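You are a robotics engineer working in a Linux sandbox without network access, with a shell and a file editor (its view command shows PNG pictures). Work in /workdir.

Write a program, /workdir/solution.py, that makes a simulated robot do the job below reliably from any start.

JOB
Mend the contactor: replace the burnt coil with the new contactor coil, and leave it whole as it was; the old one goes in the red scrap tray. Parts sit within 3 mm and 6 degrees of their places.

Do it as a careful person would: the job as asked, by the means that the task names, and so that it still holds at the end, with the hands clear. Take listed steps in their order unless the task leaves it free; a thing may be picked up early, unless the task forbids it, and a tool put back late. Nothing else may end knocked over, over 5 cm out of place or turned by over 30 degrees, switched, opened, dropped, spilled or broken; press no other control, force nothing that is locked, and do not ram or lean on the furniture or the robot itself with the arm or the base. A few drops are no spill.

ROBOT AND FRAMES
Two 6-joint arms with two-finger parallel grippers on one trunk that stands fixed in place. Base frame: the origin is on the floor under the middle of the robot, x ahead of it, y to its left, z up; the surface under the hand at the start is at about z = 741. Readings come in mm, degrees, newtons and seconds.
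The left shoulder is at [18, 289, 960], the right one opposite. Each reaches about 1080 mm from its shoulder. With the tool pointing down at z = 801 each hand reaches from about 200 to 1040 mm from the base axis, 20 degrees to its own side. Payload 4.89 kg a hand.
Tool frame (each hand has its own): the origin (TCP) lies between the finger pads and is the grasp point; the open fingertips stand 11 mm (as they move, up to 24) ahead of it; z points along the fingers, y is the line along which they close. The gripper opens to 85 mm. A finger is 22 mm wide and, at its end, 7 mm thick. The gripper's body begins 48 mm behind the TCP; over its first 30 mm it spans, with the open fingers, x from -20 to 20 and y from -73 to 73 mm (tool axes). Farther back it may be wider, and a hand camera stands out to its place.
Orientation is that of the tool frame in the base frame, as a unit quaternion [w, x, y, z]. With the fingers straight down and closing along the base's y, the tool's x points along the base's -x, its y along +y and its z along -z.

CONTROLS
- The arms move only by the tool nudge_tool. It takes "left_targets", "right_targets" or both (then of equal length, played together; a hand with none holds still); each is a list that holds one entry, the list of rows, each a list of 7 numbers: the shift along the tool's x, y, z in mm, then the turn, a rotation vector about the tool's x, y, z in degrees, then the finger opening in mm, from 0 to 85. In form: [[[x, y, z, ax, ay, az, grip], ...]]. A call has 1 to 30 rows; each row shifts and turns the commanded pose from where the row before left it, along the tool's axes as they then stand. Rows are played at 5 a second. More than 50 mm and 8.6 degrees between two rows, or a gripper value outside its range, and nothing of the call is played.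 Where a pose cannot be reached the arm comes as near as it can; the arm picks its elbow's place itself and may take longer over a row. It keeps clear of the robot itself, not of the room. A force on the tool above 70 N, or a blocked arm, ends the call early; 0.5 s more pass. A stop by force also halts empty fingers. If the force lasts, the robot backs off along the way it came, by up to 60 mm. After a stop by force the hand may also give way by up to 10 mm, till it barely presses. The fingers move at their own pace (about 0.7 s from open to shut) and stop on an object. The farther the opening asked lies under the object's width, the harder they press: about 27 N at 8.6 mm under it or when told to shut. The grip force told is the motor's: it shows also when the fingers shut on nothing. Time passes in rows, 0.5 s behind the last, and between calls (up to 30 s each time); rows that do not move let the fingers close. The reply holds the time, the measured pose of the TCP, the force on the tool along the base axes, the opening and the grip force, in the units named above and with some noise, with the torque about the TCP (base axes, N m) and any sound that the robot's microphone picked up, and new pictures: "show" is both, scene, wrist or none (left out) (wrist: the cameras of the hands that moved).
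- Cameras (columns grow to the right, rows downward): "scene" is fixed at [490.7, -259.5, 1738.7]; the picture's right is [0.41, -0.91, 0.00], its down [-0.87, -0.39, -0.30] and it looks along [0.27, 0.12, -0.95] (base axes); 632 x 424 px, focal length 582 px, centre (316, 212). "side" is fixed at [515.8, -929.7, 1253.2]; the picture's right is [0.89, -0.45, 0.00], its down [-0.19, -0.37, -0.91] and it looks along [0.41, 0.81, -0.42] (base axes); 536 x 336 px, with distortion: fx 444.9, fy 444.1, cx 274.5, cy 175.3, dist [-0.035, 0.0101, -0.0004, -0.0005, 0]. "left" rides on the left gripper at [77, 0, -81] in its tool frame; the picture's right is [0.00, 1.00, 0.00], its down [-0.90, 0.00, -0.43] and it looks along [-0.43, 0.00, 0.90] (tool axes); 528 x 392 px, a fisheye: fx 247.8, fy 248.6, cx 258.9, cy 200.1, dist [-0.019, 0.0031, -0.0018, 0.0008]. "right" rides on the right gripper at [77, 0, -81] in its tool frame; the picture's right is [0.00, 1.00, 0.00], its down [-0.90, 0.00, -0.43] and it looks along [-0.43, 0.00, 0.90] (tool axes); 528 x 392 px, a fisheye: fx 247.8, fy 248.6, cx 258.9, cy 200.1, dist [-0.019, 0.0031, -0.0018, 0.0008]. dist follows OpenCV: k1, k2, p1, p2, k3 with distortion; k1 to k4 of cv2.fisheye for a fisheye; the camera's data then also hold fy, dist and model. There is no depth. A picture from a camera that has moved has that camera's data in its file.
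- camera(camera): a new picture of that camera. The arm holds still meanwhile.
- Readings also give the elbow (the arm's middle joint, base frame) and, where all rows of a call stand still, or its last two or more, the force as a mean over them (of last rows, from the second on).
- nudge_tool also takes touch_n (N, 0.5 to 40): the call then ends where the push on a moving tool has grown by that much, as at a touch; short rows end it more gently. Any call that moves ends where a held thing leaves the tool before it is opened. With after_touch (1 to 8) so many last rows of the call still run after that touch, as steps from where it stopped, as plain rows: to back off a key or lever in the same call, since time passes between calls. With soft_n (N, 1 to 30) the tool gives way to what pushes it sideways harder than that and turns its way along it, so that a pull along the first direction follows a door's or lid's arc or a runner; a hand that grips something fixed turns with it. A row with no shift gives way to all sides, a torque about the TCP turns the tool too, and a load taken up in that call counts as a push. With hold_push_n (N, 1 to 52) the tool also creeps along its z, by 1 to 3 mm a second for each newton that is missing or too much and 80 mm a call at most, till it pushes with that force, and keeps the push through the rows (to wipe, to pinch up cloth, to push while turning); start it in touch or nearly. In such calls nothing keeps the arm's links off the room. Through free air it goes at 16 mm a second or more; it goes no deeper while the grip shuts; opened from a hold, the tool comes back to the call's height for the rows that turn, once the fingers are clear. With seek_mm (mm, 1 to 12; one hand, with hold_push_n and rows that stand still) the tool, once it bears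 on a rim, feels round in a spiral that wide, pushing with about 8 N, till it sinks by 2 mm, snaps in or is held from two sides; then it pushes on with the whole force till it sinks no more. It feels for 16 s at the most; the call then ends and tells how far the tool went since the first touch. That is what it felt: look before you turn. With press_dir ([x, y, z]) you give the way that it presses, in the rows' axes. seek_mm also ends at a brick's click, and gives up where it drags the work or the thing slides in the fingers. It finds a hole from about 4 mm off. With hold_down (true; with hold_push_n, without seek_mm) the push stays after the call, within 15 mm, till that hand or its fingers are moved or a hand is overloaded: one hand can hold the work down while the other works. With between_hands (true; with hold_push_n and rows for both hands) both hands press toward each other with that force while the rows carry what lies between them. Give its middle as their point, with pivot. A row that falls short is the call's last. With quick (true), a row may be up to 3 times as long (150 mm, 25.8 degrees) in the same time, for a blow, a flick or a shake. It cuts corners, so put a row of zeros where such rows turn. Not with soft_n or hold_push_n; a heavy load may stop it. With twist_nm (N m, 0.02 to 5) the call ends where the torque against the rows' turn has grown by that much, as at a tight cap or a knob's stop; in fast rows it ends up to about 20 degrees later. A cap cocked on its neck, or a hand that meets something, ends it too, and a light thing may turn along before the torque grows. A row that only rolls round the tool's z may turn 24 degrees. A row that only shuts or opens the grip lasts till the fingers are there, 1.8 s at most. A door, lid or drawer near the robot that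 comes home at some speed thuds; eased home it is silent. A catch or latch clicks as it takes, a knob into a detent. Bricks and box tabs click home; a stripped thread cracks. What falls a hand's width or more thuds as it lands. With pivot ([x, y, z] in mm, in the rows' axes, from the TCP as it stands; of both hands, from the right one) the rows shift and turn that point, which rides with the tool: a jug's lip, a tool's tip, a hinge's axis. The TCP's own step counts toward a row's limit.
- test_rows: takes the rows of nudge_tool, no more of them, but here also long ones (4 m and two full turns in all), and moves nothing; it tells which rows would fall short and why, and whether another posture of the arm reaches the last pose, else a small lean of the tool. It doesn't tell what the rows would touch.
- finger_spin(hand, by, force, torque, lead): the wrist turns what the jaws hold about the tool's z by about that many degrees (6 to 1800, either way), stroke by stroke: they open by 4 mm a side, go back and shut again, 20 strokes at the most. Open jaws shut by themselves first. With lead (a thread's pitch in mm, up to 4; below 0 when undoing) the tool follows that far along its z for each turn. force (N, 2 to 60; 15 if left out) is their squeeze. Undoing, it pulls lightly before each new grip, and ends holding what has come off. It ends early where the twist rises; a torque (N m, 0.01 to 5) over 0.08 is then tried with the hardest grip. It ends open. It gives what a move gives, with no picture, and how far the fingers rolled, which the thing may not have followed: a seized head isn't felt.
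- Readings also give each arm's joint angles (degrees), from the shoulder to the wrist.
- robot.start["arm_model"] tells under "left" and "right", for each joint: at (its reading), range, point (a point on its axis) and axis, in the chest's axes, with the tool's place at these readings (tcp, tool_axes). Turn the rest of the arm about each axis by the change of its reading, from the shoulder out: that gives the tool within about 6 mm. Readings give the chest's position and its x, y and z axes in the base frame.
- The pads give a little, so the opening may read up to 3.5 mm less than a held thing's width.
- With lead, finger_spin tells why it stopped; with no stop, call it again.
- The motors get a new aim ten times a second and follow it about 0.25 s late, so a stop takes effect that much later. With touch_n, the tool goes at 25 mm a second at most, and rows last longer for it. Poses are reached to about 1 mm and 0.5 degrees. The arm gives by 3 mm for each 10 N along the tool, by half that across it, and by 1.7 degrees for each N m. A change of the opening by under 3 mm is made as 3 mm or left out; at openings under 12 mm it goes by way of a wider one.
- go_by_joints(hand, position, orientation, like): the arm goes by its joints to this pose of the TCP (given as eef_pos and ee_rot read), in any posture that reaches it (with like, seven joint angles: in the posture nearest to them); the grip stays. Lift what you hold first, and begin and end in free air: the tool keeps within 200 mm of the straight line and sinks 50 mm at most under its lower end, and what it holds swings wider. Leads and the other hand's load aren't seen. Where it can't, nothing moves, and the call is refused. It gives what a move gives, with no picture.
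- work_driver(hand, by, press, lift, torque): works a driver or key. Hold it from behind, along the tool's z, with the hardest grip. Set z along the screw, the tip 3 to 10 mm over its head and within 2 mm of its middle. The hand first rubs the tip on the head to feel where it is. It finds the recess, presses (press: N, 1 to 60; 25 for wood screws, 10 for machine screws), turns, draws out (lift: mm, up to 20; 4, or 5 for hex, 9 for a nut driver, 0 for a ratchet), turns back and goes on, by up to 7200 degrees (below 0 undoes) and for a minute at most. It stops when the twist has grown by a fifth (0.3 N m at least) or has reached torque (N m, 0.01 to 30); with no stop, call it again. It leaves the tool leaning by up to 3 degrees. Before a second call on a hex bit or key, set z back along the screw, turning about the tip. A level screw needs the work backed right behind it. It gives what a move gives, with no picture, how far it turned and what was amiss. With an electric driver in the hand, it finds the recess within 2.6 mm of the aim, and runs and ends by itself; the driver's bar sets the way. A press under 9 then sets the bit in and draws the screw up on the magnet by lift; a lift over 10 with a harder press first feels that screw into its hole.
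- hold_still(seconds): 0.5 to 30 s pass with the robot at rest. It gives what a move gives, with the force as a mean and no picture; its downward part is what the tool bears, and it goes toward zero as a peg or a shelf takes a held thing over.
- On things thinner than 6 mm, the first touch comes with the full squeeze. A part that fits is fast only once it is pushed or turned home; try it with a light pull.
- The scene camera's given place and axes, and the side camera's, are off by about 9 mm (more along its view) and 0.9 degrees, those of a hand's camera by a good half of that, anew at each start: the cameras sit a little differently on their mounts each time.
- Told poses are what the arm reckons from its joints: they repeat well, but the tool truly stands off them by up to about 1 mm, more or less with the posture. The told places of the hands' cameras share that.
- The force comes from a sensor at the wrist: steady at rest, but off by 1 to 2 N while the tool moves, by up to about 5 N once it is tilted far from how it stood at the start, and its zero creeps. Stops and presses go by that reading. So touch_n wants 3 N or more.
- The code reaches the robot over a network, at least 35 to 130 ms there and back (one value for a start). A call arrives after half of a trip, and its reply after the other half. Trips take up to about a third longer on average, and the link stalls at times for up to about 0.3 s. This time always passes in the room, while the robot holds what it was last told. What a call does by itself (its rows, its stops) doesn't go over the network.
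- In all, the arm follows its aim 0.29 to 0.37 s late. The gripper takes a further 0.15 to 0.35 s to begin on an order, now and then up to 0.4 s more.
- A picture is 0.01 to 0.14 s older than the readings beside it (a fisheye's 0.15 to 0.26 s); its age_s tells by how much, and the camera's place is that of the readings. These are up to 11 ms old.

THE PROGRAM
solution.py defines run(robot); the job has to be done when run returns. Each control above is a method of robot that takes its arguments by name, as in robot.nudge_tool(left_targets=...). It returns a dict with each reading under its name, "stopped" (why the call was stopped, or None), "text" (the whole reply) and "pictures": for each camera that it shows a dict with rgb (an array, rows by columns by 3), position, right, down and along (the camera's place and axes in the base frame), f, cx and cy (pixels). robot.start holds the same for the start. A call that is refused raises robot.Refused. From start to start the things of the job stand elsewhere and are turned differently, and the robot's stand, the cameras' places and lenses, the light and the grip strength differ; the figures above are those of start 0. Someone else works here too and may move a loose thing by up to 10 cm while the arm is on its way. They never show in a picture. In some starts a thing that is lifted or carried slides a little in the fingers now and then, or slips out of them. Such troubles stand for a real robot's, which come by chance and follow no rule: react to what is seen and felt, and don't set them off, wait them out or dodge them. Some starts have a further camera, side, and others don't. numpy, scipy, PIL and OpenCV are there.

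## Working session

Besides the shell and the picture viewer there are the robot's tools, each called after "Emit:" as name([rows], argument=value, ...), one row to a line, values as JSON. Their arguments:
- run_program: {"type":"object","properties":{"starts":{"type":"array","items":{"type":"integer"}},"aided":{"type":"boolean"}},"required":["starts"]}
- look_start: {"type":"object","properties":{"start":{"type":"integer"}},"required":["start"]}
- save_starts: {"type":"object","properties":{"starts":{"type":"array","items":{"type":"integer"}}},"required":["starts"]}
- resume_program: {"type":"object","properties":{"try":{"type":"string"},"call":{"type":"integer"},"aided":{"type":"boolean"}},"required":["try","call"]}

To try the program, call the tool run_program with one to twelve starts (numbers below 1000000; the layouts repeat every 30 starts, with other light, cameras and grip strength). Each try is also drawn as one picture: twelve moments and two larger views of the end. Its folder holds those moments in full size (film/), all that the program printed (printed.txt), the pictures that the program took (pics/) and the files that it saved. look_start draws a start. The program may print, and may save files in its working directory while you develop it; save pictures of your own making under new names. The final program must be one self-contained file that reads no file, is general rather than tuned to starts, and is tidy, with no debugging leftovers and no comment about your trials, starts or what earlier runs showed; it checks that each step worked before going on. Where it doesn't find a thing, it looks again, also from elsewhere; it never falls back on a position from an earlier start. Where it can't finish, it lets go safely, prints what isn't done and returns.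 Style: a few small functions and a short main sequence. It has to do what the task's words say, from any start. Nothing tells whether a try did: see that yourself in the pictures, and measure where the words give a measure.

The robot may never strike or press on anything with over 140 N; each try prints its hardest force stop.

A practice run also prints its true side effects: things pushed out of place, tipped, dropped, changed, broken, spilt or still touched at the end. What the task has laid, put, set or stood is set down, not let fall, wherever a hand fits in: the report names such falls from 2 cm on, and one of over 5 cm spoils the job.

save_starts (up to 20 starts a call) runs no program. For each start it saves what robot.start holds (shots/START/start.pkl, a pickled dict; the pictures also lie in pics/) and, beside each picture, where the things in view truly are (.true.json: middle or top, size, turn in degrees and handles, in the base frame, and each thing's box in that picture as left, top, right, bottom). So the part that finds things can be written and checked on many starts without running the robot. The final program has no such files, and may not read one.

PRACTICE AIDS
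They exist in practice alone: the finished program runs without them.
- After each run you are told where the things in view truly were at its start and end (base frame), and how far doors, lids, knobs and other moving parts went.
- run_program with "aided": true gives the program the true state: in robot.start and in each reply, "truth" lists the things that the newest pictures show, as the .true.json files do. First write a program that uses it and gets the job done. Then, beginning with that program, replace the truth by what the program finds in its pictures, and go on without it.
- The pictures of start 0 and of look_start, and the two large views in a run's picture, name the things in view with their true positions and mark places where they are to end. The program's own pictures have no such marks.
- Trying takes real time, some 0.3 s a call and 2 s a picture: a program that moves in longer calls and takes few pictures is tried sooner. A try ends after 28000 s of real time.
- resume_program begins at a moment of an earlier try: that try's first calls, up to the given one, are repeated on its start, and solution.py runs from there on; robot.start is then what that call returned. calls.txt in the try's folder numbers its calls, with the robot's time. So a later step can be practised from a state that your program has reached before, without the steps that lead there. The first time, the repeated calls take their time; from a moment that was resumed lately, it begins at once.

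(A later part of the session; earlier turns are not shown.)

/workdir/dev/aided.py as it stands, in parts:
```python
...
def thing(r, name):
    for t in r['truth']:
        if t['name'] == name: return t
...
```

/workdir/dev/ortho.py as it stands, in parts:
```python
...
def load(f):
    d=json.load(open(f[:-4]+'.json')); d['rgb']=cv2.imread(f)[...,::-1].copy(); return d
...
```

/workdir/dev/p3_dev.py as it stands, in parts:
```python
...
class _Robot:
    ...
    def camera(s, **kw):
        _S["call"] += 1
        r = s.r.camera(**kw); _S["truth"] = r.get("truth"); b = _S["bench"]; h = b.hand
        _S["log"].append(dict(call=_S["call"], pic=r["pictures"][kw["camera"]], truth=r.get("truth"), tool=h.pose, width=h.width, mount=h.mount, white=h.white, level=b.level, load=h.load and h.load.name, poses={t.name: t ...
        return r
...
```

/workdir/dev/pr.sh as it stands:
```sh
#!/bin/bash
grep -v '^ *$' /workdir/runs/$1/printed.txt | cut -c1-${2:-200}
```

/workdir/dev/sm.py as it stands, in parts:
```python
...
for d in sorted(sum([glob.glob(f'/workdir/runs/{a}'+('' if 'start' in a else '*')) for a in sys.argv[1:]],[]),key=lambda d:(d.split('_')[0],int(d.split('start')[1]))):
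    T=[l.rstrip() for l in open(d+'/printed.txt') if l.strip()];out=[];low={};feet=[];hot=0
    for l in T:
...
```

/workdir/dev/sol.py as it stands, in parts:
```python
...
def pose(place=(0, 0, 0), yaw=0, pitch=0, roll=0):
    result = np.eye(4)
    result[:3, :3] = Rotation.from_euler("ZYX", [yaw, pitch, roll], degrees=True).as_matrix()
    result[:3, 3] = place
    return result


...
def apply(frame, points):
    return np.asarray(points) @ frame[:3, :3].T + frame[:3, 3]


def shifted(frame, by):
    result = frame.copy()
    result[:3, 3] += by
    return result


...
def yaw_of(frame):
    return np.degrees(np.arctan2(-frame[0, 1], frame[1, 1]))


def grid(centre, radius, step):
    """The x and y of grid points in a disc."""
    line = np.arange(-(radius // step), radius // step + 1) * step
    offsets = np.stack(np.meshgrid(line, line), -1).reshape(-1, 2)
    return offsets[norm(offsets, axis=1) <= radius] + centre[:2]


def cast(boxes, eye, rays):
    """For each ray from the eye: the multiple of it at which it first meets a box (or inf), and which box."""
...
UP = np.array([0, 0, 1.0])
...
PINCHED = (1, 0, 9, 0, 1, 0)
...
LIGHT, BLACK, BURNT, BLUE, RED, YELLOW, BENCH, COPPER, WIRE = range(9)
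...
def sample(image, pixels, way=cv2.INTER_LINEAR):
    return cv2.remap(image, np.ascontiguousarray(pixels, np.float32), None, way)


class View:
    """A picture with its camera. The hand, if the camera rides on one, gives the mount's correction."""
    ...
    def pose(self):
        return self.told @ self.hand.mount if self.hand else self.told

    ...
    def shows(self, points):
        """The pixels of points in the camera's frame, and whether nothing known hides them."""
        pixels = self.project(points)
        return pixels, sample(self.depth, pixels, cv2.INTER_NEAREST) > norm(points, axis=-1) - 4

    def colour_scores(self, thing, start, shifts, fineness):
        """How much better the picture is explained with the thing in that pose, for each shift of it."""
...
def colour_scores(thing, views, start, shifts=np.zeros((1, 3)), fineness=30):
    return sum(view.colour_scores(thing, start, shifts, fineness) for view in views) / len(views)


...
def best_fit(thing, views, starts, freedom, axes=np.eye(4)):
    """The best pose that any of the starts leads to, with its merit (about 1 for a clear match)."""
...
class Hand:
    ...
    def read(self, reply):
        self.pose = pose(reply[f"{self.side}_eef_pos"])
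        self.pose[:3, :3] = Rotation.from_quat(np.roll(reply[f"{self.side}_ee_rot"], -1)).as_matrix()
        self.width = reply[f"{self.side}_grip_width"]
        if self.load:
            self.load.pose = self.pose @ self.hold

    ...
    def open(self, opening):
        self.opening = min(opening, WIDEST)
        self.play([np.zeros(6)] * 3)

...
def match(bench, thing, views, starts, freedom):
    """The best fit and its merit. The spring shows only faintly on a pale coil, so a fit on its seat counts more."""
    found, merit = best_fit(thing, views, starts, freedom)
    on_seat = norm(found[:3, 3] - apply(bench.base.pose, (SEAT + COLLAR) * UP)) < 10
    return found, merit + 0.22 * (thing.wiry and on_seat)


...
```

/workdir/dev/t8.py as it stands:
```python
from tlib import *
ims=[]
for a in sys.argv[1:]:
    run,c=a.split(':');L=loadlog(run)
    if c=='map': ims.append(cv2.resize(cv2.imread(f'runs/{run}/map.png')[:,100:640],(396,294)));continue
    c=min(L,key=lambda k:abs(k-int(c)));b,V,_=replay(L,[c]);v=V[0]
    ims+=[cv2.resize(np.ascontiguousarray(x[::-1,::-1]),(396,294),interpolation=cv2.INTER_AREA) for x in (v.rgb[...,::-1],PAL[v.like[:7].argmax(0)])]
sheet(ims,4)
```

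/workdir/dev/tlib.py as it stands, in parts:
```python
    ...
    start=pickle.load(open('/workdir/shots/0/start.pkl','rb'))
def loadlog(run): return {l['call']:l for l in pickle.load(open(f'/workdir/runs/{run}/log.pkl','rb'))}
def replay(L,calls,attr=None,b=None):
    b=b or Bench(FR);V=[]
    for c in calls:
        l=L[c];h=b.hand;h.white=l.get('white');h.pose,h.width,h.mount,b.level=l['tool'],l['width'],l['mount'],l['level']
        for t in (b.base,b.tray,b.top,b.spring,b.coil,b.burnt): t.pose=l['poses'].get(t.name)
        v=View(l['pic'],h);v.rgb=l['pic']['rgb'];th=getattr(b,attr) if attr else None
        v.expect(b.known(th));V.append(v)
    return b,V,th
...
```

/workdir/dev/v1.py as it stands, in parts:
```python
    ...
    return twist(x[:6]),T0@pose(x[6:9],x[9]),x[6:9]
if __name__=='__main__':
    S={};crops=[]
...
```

```bash
cd /workdir && dev/pr.sh 023_start146 170 | grep -v " hold \|let go\| plan " | sed 's/  */ /g' | head -50; echo; N=40 python3 dev/sm.py 023_start133
```

```text
[0 0s] sight True [1.16, 1.16] [ 793.1 -233.2 792.4]
[4 12s] sight True [0.9, 0.93] [ 789.3 -231.6 804.4]
[12 30s] label contactor 0.035
[12 30s] calibrate True right contactor top at [ 798. -227. 806.] yaw 14 tilt 0 | err [-1.1 0.4 -1. ] yaw -0.1 truetilt 0 level 742.5 [ 3.3 1.5 7.6 -0.4 0.1 0.3]
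[25 76s] label new coil 0.065
[25 76s] confirm True [0.61, 0.75, 0.75] new coil at [660. 19. 787.] yaw -172 tilt 169 | err [-270.2 147.8 26.5] yaw -149.1 truetilt 0
[25 76s] search True [] 23s 
[35 96s] confirm True [1.04, 1.03, 1.03] scrap tray at [ 646. -141. 757.] yaw 155 tilt 0 | err [-1.6 -2.4 -0.5] yaw -90.6 truetilt 0
[35 96s] search True [] 10s 
[43 114s] label contactor top 0.098
[43 114s] confirm True [0.93, 0.92] contactor top at [ 798. -227. 806.] yaw 14 tilt 0 | err [-1.2 0.3 -1. ] yaw -0.2 truetilt 0
[51 133s] !! ['heard: pop'] [0.0, 0.2, -3.2]
[67 160s] label contactor top 0.095
[67 160s] confirm True [1.09, 1.06] contactor top at [ 848. -397. 782.] yaw 14 tilt 0 | err [-0.6 0.5 -0.2] yaw -0.2 truetilt 0
[71 166s] confirm True [1.14, 0.92] return spring at [ 798. -227. 807.] yaw 14 tilt 0 | err [-1.1 0.2 -0.3] yaw -0.1 truetilt 0
[91 199s] confirm True [1.4, 1.4] return spring at [798. -76. 753.] yaw 14 tilt 0 | err [-0.4 0.8 -0.5] yaw 0.0 truetilt 0
[95 207s] confirm True [0.79, 0.75] burnt coil at [ 798. -227. 784.] yaw 14 tilt 0 | err [-1.4 0.2 -0.1] yaw -0.5 truetilt 0
[99 214s] confirm True [1.02, 1.02] scrap tray at [ 647. -142. 757.] yaw 156 tilt 0 | err [-1.5 -2.9 -0.5] yaw -90.4 truetilt 0
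[119 252s] confirm True [0.95, 0.94] burnt coil at [ 647. -141. 764.] yaw 21 tilt 0 | err [-1.1 -0.2 -0.3] yaw 0.0 truetilt 0
[123 260s] confirm True [0.93, 0.93] scrap tray at [ 646. -142. 757.] yaw 156 tilt 0 | err [-1.5 -2.9 -0.5] yaw -90.5 truetilt 0
[127 267s] confirm False [0.74] new coil at [660. 19. 786.] yaw -172 tilt 169 | err [-270.4 148.3 26.5] yaw -148.6 truetilt 0
[135 290s] confirm False [0.65, 0.7, 0.71] new coil at [660. 19. 786.] yaw -171 tilt 168 | err [-269.9 148.4 26.3] yaw -147.8 truetilt 0
[140 311s] confirm False [0.35, 0.41, 0.44] new coil at [853. 227. 833.] yaw 28 tilt 169 | err [-77.2 355.7 73. ] yaw 51.3 truetilt 0
[140 311s] search False [] 34s new coil at [853. 227. 833.] yaw 28 tilt 169 | err [-77.2 355.7 73. ] yaw 51.3 truetilt 0
[144 333s] search False [0.44, 0.32, 0.18] 8s new coil at [ 419. -276. 840.] yaw -45 tilt 98 | err [-511.2 -147.1 79.5] yaw -22.1 truetilt 0
[152 362s] confirm False [0.23, 0.38, 0.38] new coil at [1003. -159. 826.] yaw 28 tilt 166 | err [ 72.6 -30.4 66.3] yaw 50.8 truetilt 0
[156 382s] confirm False [0.39, 0.48, 0.49] new coil at [1051. -337. 780.] yaw 126 tilt 44 | err [ 120.5 -207.9 20.2] yaw 148.6 truetilt 0
[156 382s] search False [] 33s new coil at [1051. -337. 780.] yaw 126 tilt 44 | err [ 120.5 -207.9 20.2] yaw 148.6 truetilt 0
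[164 416s] confirm False [0.68, 0.38, 0.38] new coil at [672. 161. 849.] yaw 119 tilt 73 | err [-257.8 289.9 89.1] yaw 141.9 truetilt 0
[168 435s] confirm False [-0.05, 0.36, 0.36] new coil at [1007. -226. 838.] yaw 171 tilt 173 | err [ 77.1 -97. 78.2] yaw -166.1 truetilt 0
[168 435s] search False [] 33s new coil at [1007. -226. 838.] yaw 171 tilt 173 | err [ 77.1 -97. 78.2] yaw -166.1 truetilt 0
[172 456s] search False [0.08, 0.1, 0.25] 8s new coil at [ 825. -413. 756.] yaw -176 tilt 112 | err [-105.4 -284. -3.6] yaw -153.2 truetilt 0
[184 506s] confirm False [0.57, 0.63, 0.69] new coil at [663. 20. 790.] yaw -172 tilt 157 | err [-266.9 148.8 29.6] yaw -149.0 truetilt 0
[184 506s] confirm False [] new coil at [663. 20. 790.] yaw -172 tilt 157 | err [-266.9 148.8 29.6] yaw -149.0 truetilt 0
[188 525s] confirm False [0.44, 0.44, 0.44] new coil at [ 647. -141. 763.] yaw 21 tilt 0 | err [-282.5 -12.1 2.9] yaw 43.8 truetilt 0
[188 525s] search False [] 47s new coil at [ 647. -141. 763.] yaw 21 tilt 0 | err [-282.5 -12.1 2.9] yaw 43.8 truetilt 0
[192 545s] search False [0.05, 0.08, 0.01] 8s new coil at [ 944. -751. 826.] yaw 47 tilt 0 | err [ 13.6 -621.9 65.8] yaw 70.4 truetilt 0
[203 585s] confirm False [0.62, 0.53, 0.53] new coil at [895. 315. 825.] yaw -151 tilt 158 | err [-35.4 444.3 64.8] yaw -128.1 truetilt 0
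[208 606s] confirm False [0.21, 0.23, 0.25] new coil at [1052. -5. 854.] yaw 46 tilt 102 | err [121.9 124.2 93.9] yaw 69.4 truetilt 0
[208 606s] search False [] 30s new coil at [1052. -5. 854.] yaw 46 tilt 102 | err [121.9 124.2 93.9] yaw 69.4 truetilt 0
[212 626s] search False [0.14, 0.2, 0.33] 8s new coil at [ 511. -675. 770.] yaw 105 tilt 116 | err [-418.8 -545.8 10.1] yaw 128.2 truetilt 0
[221 662s] confirm False [0.54, 0.66, 0.7] new coil at [667. 19. 778.] yaw 95 tilt 158 | err [-263.3 148. 17.8] yaw 118.2 truetilt 0
[221 662s] search False [] 20s new coil at [667. 19. 778.] yaw 95 tilt 158 | err [-263.3 148. 17.8] yaw 118.2 truetilt 0
Stopped: the new coil was not found. Not done: fit the new coil, put the spring back, put the top back, see that the burnt coil is still in the tray.
[222 675s] end, cpu 298 no 0

023_start133 OK [303 623s] end, cpu 132 no 0 feet -0.3 -0.1 4.2 22.0 56.4 0.2 25.3 low new 1.01 tray 0.98 top 0.86 spring 0.58 burnt 0.79
    [133 285s] label new coil -0.009
    Trying again: the contactor top slipped out.
    [215 429s] confirm False [-0.25, 0.77, 0.76] contactor top at [ 607. -423. 784.] yaw 30 tilt 17 | err [ 5.5 -7.7 -4. ] yaw 4.5 truetilt 4
    [231 493s] confirm True [0.58, 1.06, 1.06] contactor top at [ 602. -416. 789.] yaw 26 tilt 5 | err [ 0.1 -0.7 0.7] yaw -0.3 truetilt 4
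```

```bash
cd /workdir && python3 - <<'E'
import sys; sys.path.insert(0,'dev')
from tlib import *
L=loadlog('023_start146'); print(sorted(L)[:14])
L=loadlog('023_start133'); print([k for k in sorted(L) if 120<k<165])
E
dev/pr.sh 023_start133 170 | sed 's/  */ /g' | grep -n "new coil\|label" | head -20; cd /workdir && PYTHONPATH=dev python3 dev/t8.py 023_start146:14 023_start146:16 023_start146:19 023_start146:21 023_start133:131 023_start133:133
```

```text
[4, 6, 8, 10, 12, 14, 16, 19, 21, 23, 25, 28, 30, 33]
[121, 123, 125, 127, 129, 133, 138, 147, 150, 157, 159, 161, 163]
3:[12 32s] label contactor 0.037
5:[25 78s] label new coil 0.073
6:[25 78s] confirm True [1.12, 1.15, 1.14] new coil at [ 674. -223. 764.] yaw 113 tilt 0 | err [-0. -0.3 1.3] yaw 0.2 truetilt 0
10:[41 115s] label contactor top 0.099
17:[67 163s] label contactor top 0.097
33:[133 285s] label new coil -0.009
34:[133 285s] confirm True [1.16, 1.11] new coil at [ 674. -223. 764.] yaw 113 tilt 0 | err [ 0.2 -0.2 1.3] yaw 0.2 truetilt 0
39:[163 341s] label new coil 0.059
40:[163 341s] confirm True [1.01, 1.01] new coil at [ 699. -427. 789.] yaw -1 tilt 0 | err [-0.5 -0.2 1.5] yaw -0.5 truetilt 0
47:[197 396s] label contactor top 0.098
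55:[231 493s] label contactor top 0.092
62:[254 532s] label contactor top 0.099
69:[288 594s] label contactor top 0.100Traceback (most recent call last):
  File "/workdir/dev/t8.py", line 1, in <module>
    from tlib import *
  File "/workdir/dev/tlib.py", line 3, in <module>
    from sol import *
  File "/workdir/dev/sol.py", line 11, in <module>
    import cv2
ModuleNotFoundError: No module named 'cv2'
```

View /workdir/dev/m1.png

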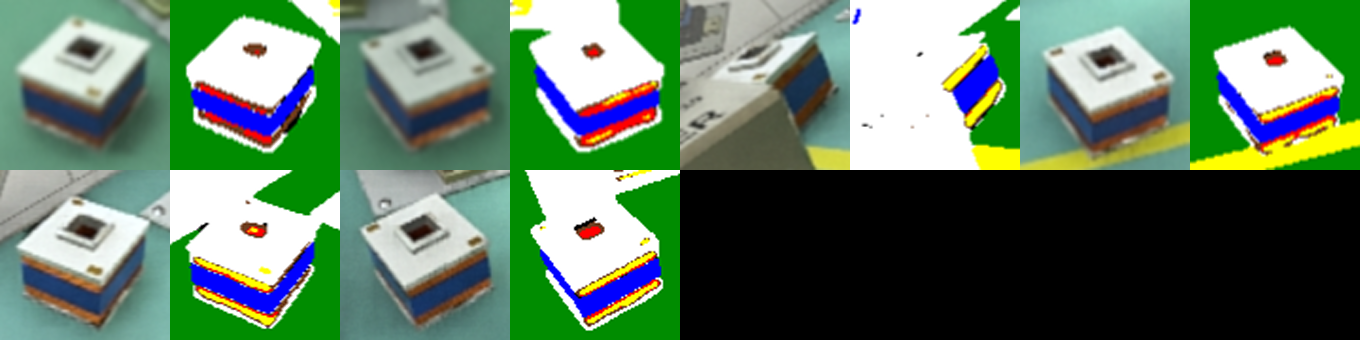

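```bash
cd /workdir && python3 dev/t8.py 023_start146:14 023_start146:16 023_start146:19 023_start146:21 023_start133:129 023_start133:133; python3 - <<'E'
import sys; sys.path.insert(0,'dev')
from tlib import *
L=loadlog('023_start133')
for k in (23,25,125,127,129,133): print(k,L[k]['tool'][:3,3],L[k]['pic']['position'], np.round(L[k]['pic']['along'],2))
E
```

```text
23 [ 606.5 -173.6  879.9] [ 523.5 -110.8  920.2] [ 0.6 -0.5 -0.6]
25 [ 682.9 -140.1  879.6] [695.9 -36.7 919.6] [-0.1 -0.8 -0.6]
125 [ 649.5 -207.8  865.8] [ 574.5 -157.7  931.6] [ 0.5 -0.3 -0.8]
127 [ 649.7 -238.9  865. ] [ 571.6 -283.6  931. ] [ 0.5  0.3 -0.8]
129 [ 610.5 -203.   845.4] [ 510.1 -160.7  869.4] [ 0.8 -0.3 -0.5]
133 [ 619.7 -176.   840.5] [601.7 -75.4 885.7] [ 0.4 -0.7 -0.6]
```

View /workdir/dev/m1.png

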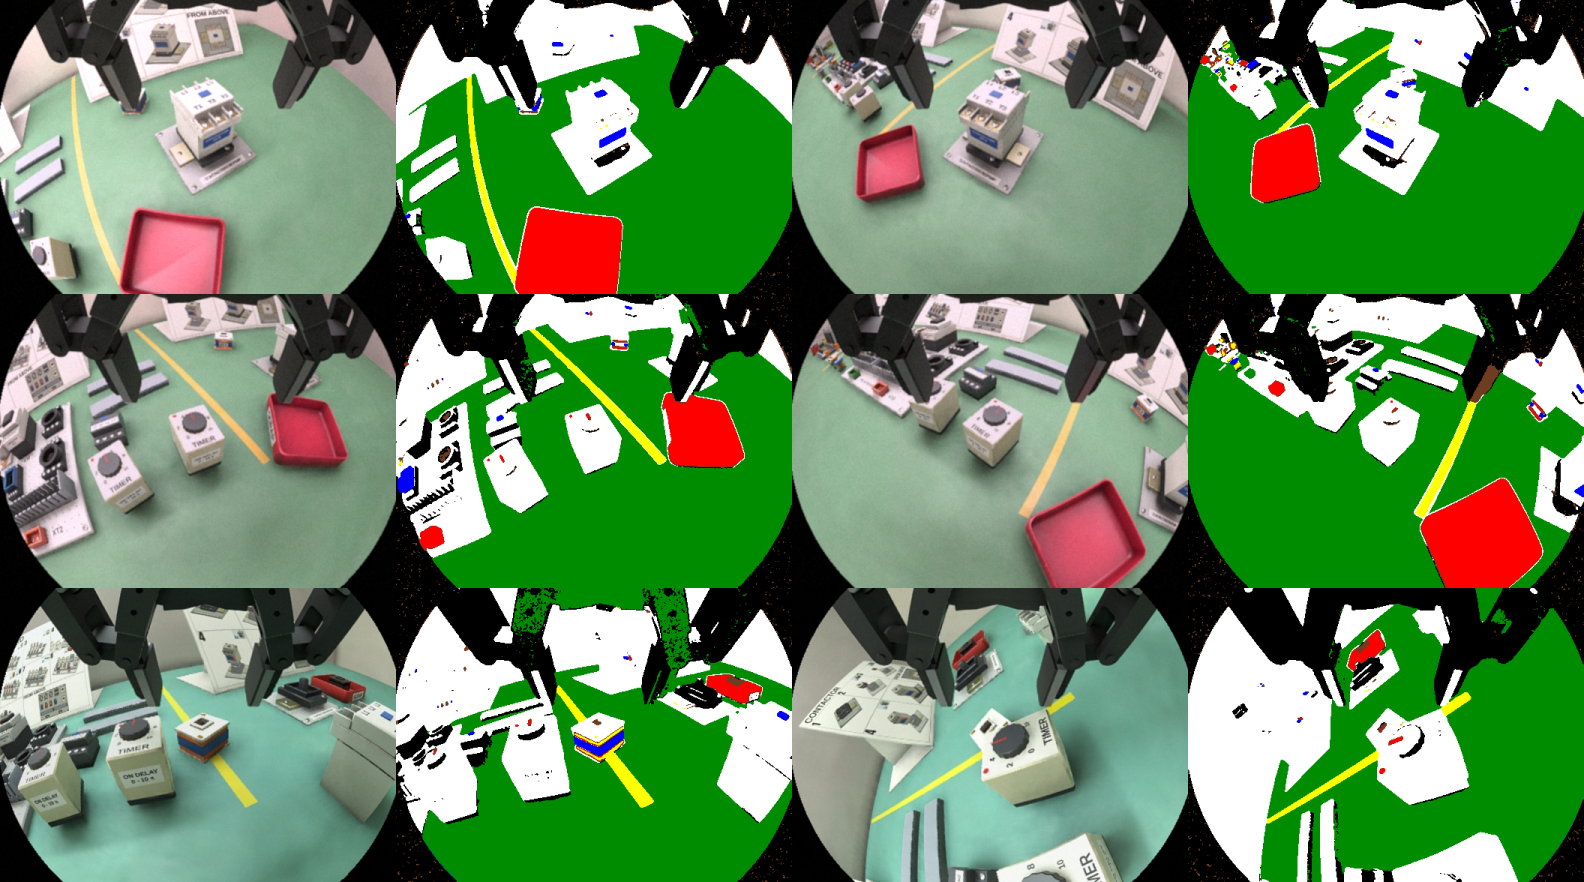

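```bash
cd /workdir && cat > dev/t20.py <<'E'
from tlib import *
import re,os
from multiprocessing import Pool
def blue(v,thing,T):
    eye=apply(inv(T),v.pose[:3,3]);rays=thing.middle-eye
    rays=rays+grid([0,0],1.2,1.2/30)@np.linalg.svd(rays[None])[2][1:]*thing.radius
    far,which=cast(thing.boxes,eye,rays);m=np.isfinite(far)&(thing.paint[which]==BLUE)
    if not m.any(): return 0
    px,sh=v.shows(apply(inv(v.pose)@T,eye+rays[m]*far[m,None])[None])
    return (sample(v.like[BLUE],px)*sh).mean()
def job(d):
    run=d.split('/')[-1];out=[]
    if not os.path.exists(d+'/log.pkl'): return out
    L=loadlog(run);K=sorted(L)
    for l in open(d+'/printed.txt'):
        m=re.match(r'\[(\d+) \d+s\] confirm True \[(.+?)\] new coil',l)
        if not m: continue
        c=int(m[1]);i=K.index(c)
        if i+1>=len(K): continue
        T=L[K[i+1]]['poses']['new coil']
        b,V,th=replay(L,K[i-3:i+1],'coil')
        out.append((run,c,float(m[2].split(',')[-1]),[colour_scores(th,[v],T)[0] for v in V],[blue(v,th,T) for v in V],[(colour_scores(th,[v],T,fineness=60)-colour_scores(th,[v],T@pose(yaw=180),fineness=60))[0] for v in V]))
    return out
if __name__=='__main__':
    R=sum(Pool(6).map(job,[d for d in sorted(glob.glob('/workdir/runs/0*')) if d.split('/')[-1][:3] in('018','019','020','021','023')]),[])
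    pickle.dump(R,open('/workdir/dev/t20.pkl','wb'));np.set_printoptions(precision=2)
    print(len(R))
    print('lowest blue')
    for r in sorted(R,key=lambda r:max(r[4][:2]))[:8]: print(r[0],r[1],r[2],np.array(r[3]),np.array(r[4]),np.round(np.array(r[5])*100,1))
    print('lowest label')
    for r in sorted(R,key=lambda r:np.mean(r[5][2:]))[:8]: print(r[0],r[1],r[2],np.array(r[3]),np.array(r[4]),np.round(np.array(r[5])*100,1))
    print('lowest merit',sorted(r[2] for r in R)[:10],'colour',np.sort([np.mean(r[3][:2]) for r in R])[:10])
E
nproc; time OMP_NUM_THREADS=1 python3 dev/t20.py
```

```text
2
76
lowest blue
023_start146 25 0.75 [0.72 0.64 0.51 0.56] [0.   0.01 0.01 0.  ] [4.  3.2 6.6 6.4]
020_start58 25 1.17 [0.91 0.93 0.77 0.79] [0.7  0.69 0.59 0.66] [-1.2  2.7  7.5  7. ]
018_start58 27 1.14 [0.92 0.92 0.74 0.37] [0.73 0.71 0.58 0.86] [-0.9  2.5  7.   6.6]
018_start66 136 1.1 [0.92 0.94 0.91 0.84] [0.75 0.7  0.61 0.78] [-1.4  4.1  5.2  6.7]
020_start58 133 1.12 [0.92 0.94 0.8  0.77] [0.77 0.71 0.7  0.77] [0.9 2.7 7.6 7. ]
021_start111 25 1.09 [0.9  0.83 0.89 0.85] [0.79 0.66 0.75 0.81] [5.  4.8 5.4 7.9]
021_start100 25 1.1 [0.86 0.89 0.75 0.88] [0.79 0.61 0.71 0.71] [0.  5.1 6.8 5.3]
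021_start98 128 1.14 [0.94 0.89 0.78 0.83] [0.79 0.79 0.81 0.86] [-1.1  5.8  7.9  8.1]
lowest label
023_start133 133 1.11 [0.87 0.88 0.78 0.28] [0.75 0.83 0.89 0.12] [ 4.9 -0.   6.8 -8.5]
018_start64 26 1.2 [0.96 0.97 0.12 0.2 ] [0.81 0.69 0.04 0.07] [-0.8  3.7 -0.   0. ]
021_start101 27 1.15 [0.7  0.94 0.83 0.65] [0.96 0.81 0.88 0.87] [0.  2.2 3.5 0.9]
021_start100 186 0.9 [0.56 0.54 0.73 0.74] [0.86 0.69 0.76 0.91] [2.5 3.6 4.2 1.5]
021_start101 135 1.26 [0.98 0.99 0.84 0.82] [0.92 0.84 0.89 0.85] [1.3 2.8 3.9 3.7]
021_start92 161 1.0 [0.57 0.49 0.47 0.65] [0.92 0.71 0.74 0.89] [3.  3.8 4.2 3.8]
021_start100 163 1.16 [0.94 0.94 0.75 0.89] [0.87 0.63 0.71 0.9 ] [2.3 4.3 5.2 2.9]
020_start65 25 1.16 [0.94 0.91 0.69 0.88] [0.87 0.68 0.81 0.88] [1.5 3.9 4.5 3.7]
lowest merit [0.75, 0.88, 0.88, 0.9, 0.92, 0.93, 0.94, 0.95, 0.96, 0.97] colour [0.46 0.46 0.48 0.49 0.51 0.51 0.51 0.51 0.52 0.52]
real	0m35.964s
user	1m5.753s
sys	0m4.260s
```

```bash
cd /workdir && python3 - <<'E'
import json,glob,numpy as np
np.set_printoptions(suppress=True,precision=0)
calls=[l.split() for l in open('runs/022_start133/calls.txt') if l[0].isdigit()]
print(open('runs/022_start133/calls.txt').read()[:200])
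s=''
for c in calls:
    if c[-1]=='camera':
        j=json.load(open(glob.glob('runs/022_start133/pics/%03d_*.json'%int(c[0]))[0]))
        p=np.array(j['position']);a=np.array(j['along']);t=p+a*(763-p[2])/a[2]
        if 28<int(c[0])<60 or 165<int(c[0])<250: s+='%s:%s@%s '%(c[0],p,t[:2])
print(s.replace('.',''))
E
```

```text
1 8.5 s nudge_tool
2 8.7 s test_rows
3 10.0 s nudge_tool
4 13.3 s nudge_tool
5 13.5 s camera
6 16.6 s test_rows
7 20.1 s nudge_tool
8 20.3 s camera
9 20.6 s test_rows
10 23.9 s nudge_tool
11 24.1 s caTraceback (most recent call last):
  File "<stdin>", line 8, in <module>
IndexError: list index out of range
```

```bash
cd /workdir && python3 - <<'E'
import json,glob,numpy as np
np.set_printoptions(suppress=True,precision=0)
calls=[l.split() for l in open('runs/022_start133/calls.txt') if l[0].isdigit()]
s=''
for c in calls:
    n=int(c[0])
    if n<50: continue
    if c[-1]=='camera':
        g=glob.glob('runs/022_start133/pics/%03d_*.json'%n)
        if not g: s+='%d:? '%n;continue
        j=json.load(open(g[0]))
        p=np.array(j['position']);a=np.array(j['along']);t=p+a*(770-p[2])/a[2]
        s+='%s@%d,%d '%(c[0],*t[:2])
    else: s+=c[-1][0]
print(s)
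E
```

```text
n51:? tn54:? tn57:? tn60:? tn63@724,-443 nnnnn69:? nntn74@741,-451 ntnn79:? nnnnntn87:? tn90:? tn93:? tn96:? tn99:? tn102:? tnn106@534,-320 tn109@535,-313 tn112:? tn115:? tn118:? tn121:? tn124:? tn127:? tn130:? nnnn135@687,-418 nnnn140:? nnnntnn148:? tn151:? tn154:? tn157:? tn160:? tn163:? tn166:? nnnnnnnn175:? nn178:? nnnnntn186:? tn189@691,-572 tn192@689,-580 tn195@694,-425 tn198:? tn201:? tn204:? tnn208@671,-573 tnnnn214:? nnnn219:? nn222:? nnnntn229:? tn232:? tn235:? tn238:? tn241@671,-215 tn244:? tn247@681,-242 nnnnn253@682,-246 nn256@683,-426 nnnnnnnntn267@711,-422 tn270@717,-418 tn273@719,-438 tn276@543,-421 tn279@542,-432 tn282@538,-447 tn285:? tn288:? tn291:? nnnn296:? nn299:? nnnnnntn308:? tn311:? tn314:? tn317:? nnnntnn325@723,-413 tn328:? tn331:? tn334@516,-316 n
```

```bash
cd /workdir && cat > solution.py <<'E'
def run(robot):
    print("\n".join(l for l in robot.start["text"].splitlines() if not l.startswith(("left_", "chest"))))
E
sed -n 68,88p runs/022_start133/calls.txt | tr '\n' ';'; dev/pr.sh 023_start133 170 | grep " plan " | head -3
```

```text
68 134.1 s nudge_tool;69 134.2 s camera;70 138.7 s nudge_tool;71 141.0 s nudge_tool;72 141.2 s test_rows;73 142.7 s nudge_tool;74 142.8 s camera;75 144.4 s nudge_tool;76 144.7 s test_rows;77 146.3 s nudge_tool;78 147.6 s nudge_tool;79 147.8 s camera;80 149.4 s nudge_tool;81 150.8 s nudge_tool;82 152.6 s nudge_tool;83 154.3 s nudge_tool;84 156.3 s nudge_tool;85 156.5 s test_rows;86 158.9 s nudge_tool;87 159.0 s camera;88 159.3 s test_rows;[41 115s] plan 225 tool [-2. -0.] [-1. -0.] to [ 530.2 -317.2  747.2] tilt 0
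[71 170s] plan 75 tool [-1. -0.] [-1. -0.] to [ 550.2 -437.2  747.2] tilt 0
[97 215s] plan 147 tool [-1. -0.] [-5. -0.] to [ 696.2 -576.8  751.2] tilt 0
```

Emit:
resume_program(try="022_start133", call=71)

```text
start 133: the program ran to its end; ended at 141 s after 0 calls; force stops 0; side effects: cr top is still touched; picture: runs/024_start133/film.png
truly, at the start (base frame, mm): contactor coil middle [674.0, -223.0, 763.0], turned 23.0 degrees; contactor top middle [700.0, -427.0, 810.0], turned -92.0 degrees; scrap top [696.0, -577.0, 750.0], turned -95.0 degrees; red scrap tray middle [696.0, -577.0, 760.0], turned -95.0 degrees; plug-in timer middle [639.0, -67.0, 780.0], turned -85.0 degrees; plug-in timer middle [636.0, -155.0, 780.0], turned -100.0 degrees
truly, at the end (base frame, mm): contactor coil middle [674.0, -223.0, 763.0], turned 23.0 degrees; return spring middle [546.0, -480.0, 762.0], turned 112.0 degrees; contactor top middle [534.0, -318.0, 786.0], turned -91.0 degrees; burnt coil middle [699.0, -426.0, 787.0], turned -92.0 degrees; scrap top [696.0, -577.0, 750.0], turned -95.0 degrees; plug-in timer middle [636.0, -155.0, 780.0], turned -100.0 degrees; plug-in timer middle [639.0, -67.0, 780.0], turned -85.0 degrees; red scrap tray middle [696.0, -577.0, 760.0], turned -95.0 degrees; auxiliary contact block middle [728.0, -72.0, 764.0], turned -101.0 degrees; duct cover middle [799.0, -122.0, 752.0], turned -89.0 degrees; duct cover middle [867.0, -124.0, 752.0], turned -94.0 degrees; leaflet middle [939.0, -509.0, 879.0], turned -83.0 degrees
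t: 141.0
right_eef_pos: [533.0, -317.5, 836.3]
right_ee_rot: [0.004, 0.01, 1.0, -0.003]
right_force: [-1.8, -3.0, 28.8]
right_mean force: [-1.37, -2.64, 28.79]
right_ft_torque: [-0.09, -0.02, 0.02]
right_grip_width: 55.9
right_grasp_force: 31.5
right_joint angles: [-3.7, 14.3, 0.0, 124.4, 139.2, 90.4, -2.5]
right_elbow: [165.2, -420.0, 1372.3]
right joints allow a turn about the tool's z of: [170.0, -170.0]
```

Emit:
resume_program(try="022_start133", call=75)

```text
start 133: the program ran to its end; ended at 144 s after 0 calls; force stops 0; side effects: cr top is still touched; picture: runs/025_start133/film.png
truly, at the start (base frame, mm): contactor coil middle [674.0, -223.0, 763.0], turned 23.0 degrees; contactor top middle [700.0, -427.0, 810.0], turned -92.0 degrees; scrap top [696.0, -577.0, 750.0], turned -95.0 degrees; red scrap tray middle [696.0, -577.0, 760.0], turned -95.0 degrees; plug-in timer middle [639.0, -67.0, 780.0], turned -85.0 degrees; plug-in timer middle [636.0, -155.0, 780.0], turned -100.0 degrees
truly, at the end (base frame, mm): contactor coil middle [674.0, -223.0, 763.0], turned 23.0 degrees; return spring middle [546.0, -480.0, 762.0], turned 112.0 degrees; contactor top middle [529.0, -317.0, 786.0], turned -92.0 degrees; burnt coil middle [699.0, -426.0, 787.0], turned -92.0 degrees; scrap top [696.0, -577.0, 750.0], turned -95.0 degrees; plug-in timer middle [636.0, -155.0, 780.0], turned -100.0 degrees; plug-in timer middle [639.0, -67.0, 780.0], turned -85.0 degrees; red scrap tray middle [696.0, -577.0, 760.0], turned -95.0 degrees; auxiliary contact block middle [728.0, -72.0, 764.0], turned -101.0 degrees; duct cover middle [799.0, -122.0, 752.0], turned -89.0 degrees; duct cover middle [867.0, -124.0, 752.0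], turned -94.0 degrees; leaflet middle [939.0, -509.0, 879.0], turned -83.0 degrees
t: 144.4
right_eef_pos: [527.4, -316.6, 822.3]
right_ee_rot: [0.001, 0.015, 1.0, 0.001]
right_force: [2.2, -0.5, 8.7]
right_mean force: [2.62, -0.47, 9.5]
right_ft_torque: [0.36, -0.02, -0.05]
right_grip_width: 55.9
right_grasp_force: 31.5
right_joint angles: [-3.8, 15.5, 0.0, 125.7, 141.4, 89.9, -2.1]
right_elbow: [174.2, -421.0, 1370.3]
right joints allow a turn about the tool's z of: [170.0, -170.0]
```

```bash
cd /workdir && cat > solution.py <<'E'
import pickle
def run(robot):
    print(" | ".join(l for l in robot.start["text"].splitlines() if l.startswith(("right_eef", "right_force", "right_gr", "heard","stopped"))))
    r = robot.camera(camera="right")
    pickle.dump((robot.start, r), open("r.pkl", "wb"))
E
ls runs/022_start133/pics | grep png | tr '\n' ' ' | cut -c1-300
```

```text
000_left.png 000_right.png 000_scene.png 000_side.png 006_right.png 010_right.png 014_right.png 017_right.png 021_right.png 025_right.png 028_right.png 033_right.png 037_right.png 041_right.png 045_right.png 048_right.png 052_right.png 056_right.png 059_right.png 063_right.png 067_right.png 070_righ
```

Emit:
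resume_program(try="022_start133", call=68, aided=true)

```text
start 133: the program ran to its end; ended at 134 s after 1 calls; force stops 0; side effects: cr top is still touched; picture: runs/026_start133/film.png
truly, at the start (base frame, mm): contactor coil middle [674.0, -223.0, 763.0], turned 23.0 degrees; contactor top middle [700.0, -427.0, 810.0], turned -92.0 degrees; scrap top [696.0, -577.0, 750.0], turned -95.0 degrees; red scrap tray middle [696.0, -577.0, 760.0], turned -95.0 degrees; plug-in timer middle [639.0, -67.0, 780.0], turned -85.0 degrees; plug-in timer middle [636.0, -155.0, 780.0], turned -100.0 degrees
truly, at the end (base frame, mm): contactor coil middle [674.0, -223.0, 763.0], turned 23.0 degrees; contactor top middle [700.0, -427.0, 843.0], turned -92.0 degrees; scrap top [696.0, -577.0, 750.0], turned -95.0 degrees; red scrap tray middle [696.0, -577.0, 760.0], turned -95.0 degrees; leaflet middle [939.0, -509.0, 879.0], turned -83.0 degrees; plug-in timer middle [636.0, -155.0, 780.0], turned -100.0 degrees; duct cover middle [799.0, -122.0, 752.0], turned -89.0 degrees; duct cover middle [867.0, -124.0, 752.0], turned -94.0 degrees; auxiliary contact block middle [728.0, -72.0, 764.0], turned -101.0 degrees; plug-in timer middle [639.0, -67.0, 780.0], turned -85.0 degrees
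right_eef_pos: [699.6, -427.0, 897.1] | right_force: [0.1, -0.2, -3.1] | right_grip_width: 55.9 | right_grasp_force: 31.4 | heard: pop
```

```bash
cd /workdir && cat > dev/t21.py <<'E'
from tlib import *
import re,os
from multiprocessing import Pool
A={'contactor top':'top','new coil':'coil','burnt coil':'burnt','return spring':'spring'}
def fits(b,v,th):
    out=[]
    tip=apply(b.hand.pose,20*UP)[2];room=apply(th.pose,th.corners)[:,2].max()-tip
    for drops in ((0,6,12),np.arange(0,max(room,1),6)):
        t=time.process_time()
        f,m=best_fit(th,[v],[shifted(th.pose,-d*UP) for d in drops],PINCHED,pose(yaw=yaw_of(b.hand.pose)))
        out+=[th.pose[2,3]-f[2,3],m,time.process_time()-t]
    return out+[room]
def job(d):
    run=d.split('/')[-1];out=[]
    L=loadlog(run)
    for c,l in L.items():
        if l['load']:
            b,V,th=replay(L,[c],A[l['load']]);out.append((run,c,A[l['load']],*fits(b,V[0],th)))
    return out
if __name__=='__main__':
    np.set_printoptions(precision=2)
    L=loadlog('023_start133');c=min(k for k in L if L[k]['load']);l=L[c]
    s,r=pickle.load(open('/workdir/runs/026_start133/r.pkl','rb'))
    T=pose(s['right_eef_pos']);T[:3,:3]=Rotation.from_quat(np.roll(s['right_ee_rot'],-1)).as_matrix()
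    l['poses']['contactor top']=T@inv(l['tool'])@l['poses']['contactor top'];l['tool']=T;l['pic']=r['pictures']['right']
    b,V,th=replay(L,[c],'top');print(th.centre,np.array(fits(b,V[0],th)))
    R=sum(Pool(2).map(job,[d for d in sorted(glob.glob('/workdir/runs/0*')) if d.split('/')[-1][:3] in('018','020','021','023')]),[])
    for n in A.values():
        X=np.array([r[3:] for r in R if r[2]==n]);print(n,len(X),'min',X.min(0),'max',X.max(0))
    for r in R:
        if abs(r[3]-r[6])>1 or r[6]>2.5 or r[7]<.55: print(r[:3],np.array(r[3:]))
E
OMP_NUM_THREADS=1 python3 dev/t21.py | head -40
```

```text
[ 699.65 -426.91  874.32] [31.93  0.78  0.13 31.93  0.78  0.24 36.54]
top 106 min [-1.88  0.68  0.09 -1.88  0.68  0.11 22.35] max [ 6.3   1.08  0.14  6.3   1.08  0.26 42.96]
coil 50 min [-0.93  0.82  0.08 -0.93  0.82  0.06  9.36] max [ 7.77  1.22  0.11  7.77  1.22  0.13 21.21]
burnt 49 min [-1.51  0.45  0.08 -1.51  0.45  0.07 15.31] max [ 5.43  1.09  0.11  5.43  1.09  0.13 20.73]
spring 102 min [-2.25  0.94  0.1  -2.25  0.94  0.08  7.31] max [ 2.    1.89  0.14  2.    1.89  0.15 14.94]
('018_start59', 164, 'coil') [ 4.49  1.12  0.1   4.49  1.12  0.13 20.03]
('018_start60', 236, 'top') [ 2.99  0.84  0.12  2.99  0.84  0.23 37.72]
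('018_start66', 111, 'burnt') [ 1.87  0.45  0.08  1.87  0.45  0.08 15.57]
('018_start66', 118, 'burnt') [ 5.43  0.87  0.08  5.43  0.87  0.08 15.59]
('018_start72', 52, 'top') [ 0.12  0.69  0.14  1.65  0.7   0.18 27.96]
('020_start58', 246, 'top') [ 5.35  0.76  0.13  5.35  0.76  0.22 38.21]
('020_start60', 138, 'coil') [ 3.71  0.9   0.09  3.71  0.9   0.1  20.17]
('020_start76', 49, 'top') [ 3.36  0.77  0.11  3.36  0.77  0.21 37.66]
('020_start76', 199, 'top') [ 2.64  0.69  0.1   2.64  0.69  0.2  37.83]
('021_start111', 55, 'top') [ 6.3   0.94  0.14  6.3   0.94  0.24 38.05]
('021_start111', 164, 'coil') [ 3.89  0.99  0.1   3.89  0.99  0.12 20.75]
('023_start133', 150, 'coil') [ 7.77  0.82  0.08  7.77  0.82  0.1  20.2 ]
```

```bash
cd /workdir && cat > dev/t22.py <<'E'
from t21 import *
np.set_printoptions(precision=2)
calls=[int(l.split()[0]) for l in open('runs/022_start133/calls.txt') if 'camera' in l]
pics=[p for p in sorted(glob.glob('runs/022_start133/pics/*_right.png'))][1:]
print(len(calls),len(pics))
for p in pics[16:26]:
    j=json.load(open(p[:-3]+'json'))
    L=loadlog('023_start133');c=min(k for k in L if L[k]['load']);l=L[c]
    cam=inv(l['tool'])@View(l['pic']).told
    pic=dict(l['pic'],**{k:j[k] for k in ('position','right','down','along')},rgb=cv2.imread(p)[...,::-1])
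    T=View(pic).told@inv(cam)
    if T[2,2]>-.995: continue
    l['poses']['contactor top']=T@inv(l['tool'])@l['poses']['contactor top'];l['tool']=T;l['pic']=pic
    b,V,th=replay(L,[c],'top');print(p[-13:],T[:3,3],np.array(fits(b,V[0],th)))
E
python3 dev/t22.py
```

```text
88 88
077_right.png [ 699.79 -427.62  887.47] [ 0.84  0.16  0.1  55.19  0.67  0.21 36.51]
085_right.png [ 699.71 -426.86  896.99] [31.99  0.78  0.12 32.08  0.78  0.2  36.53]
091_right.png [ 530.63 -317.25  825.38] [18.88  0.99  0.13 18.88  0.99  0.23 36.58]
097_right.png [ 528.93 -316.48  845.1 ] [13.88  1.    0.12 13.88  1.    0.25 36.52]
```

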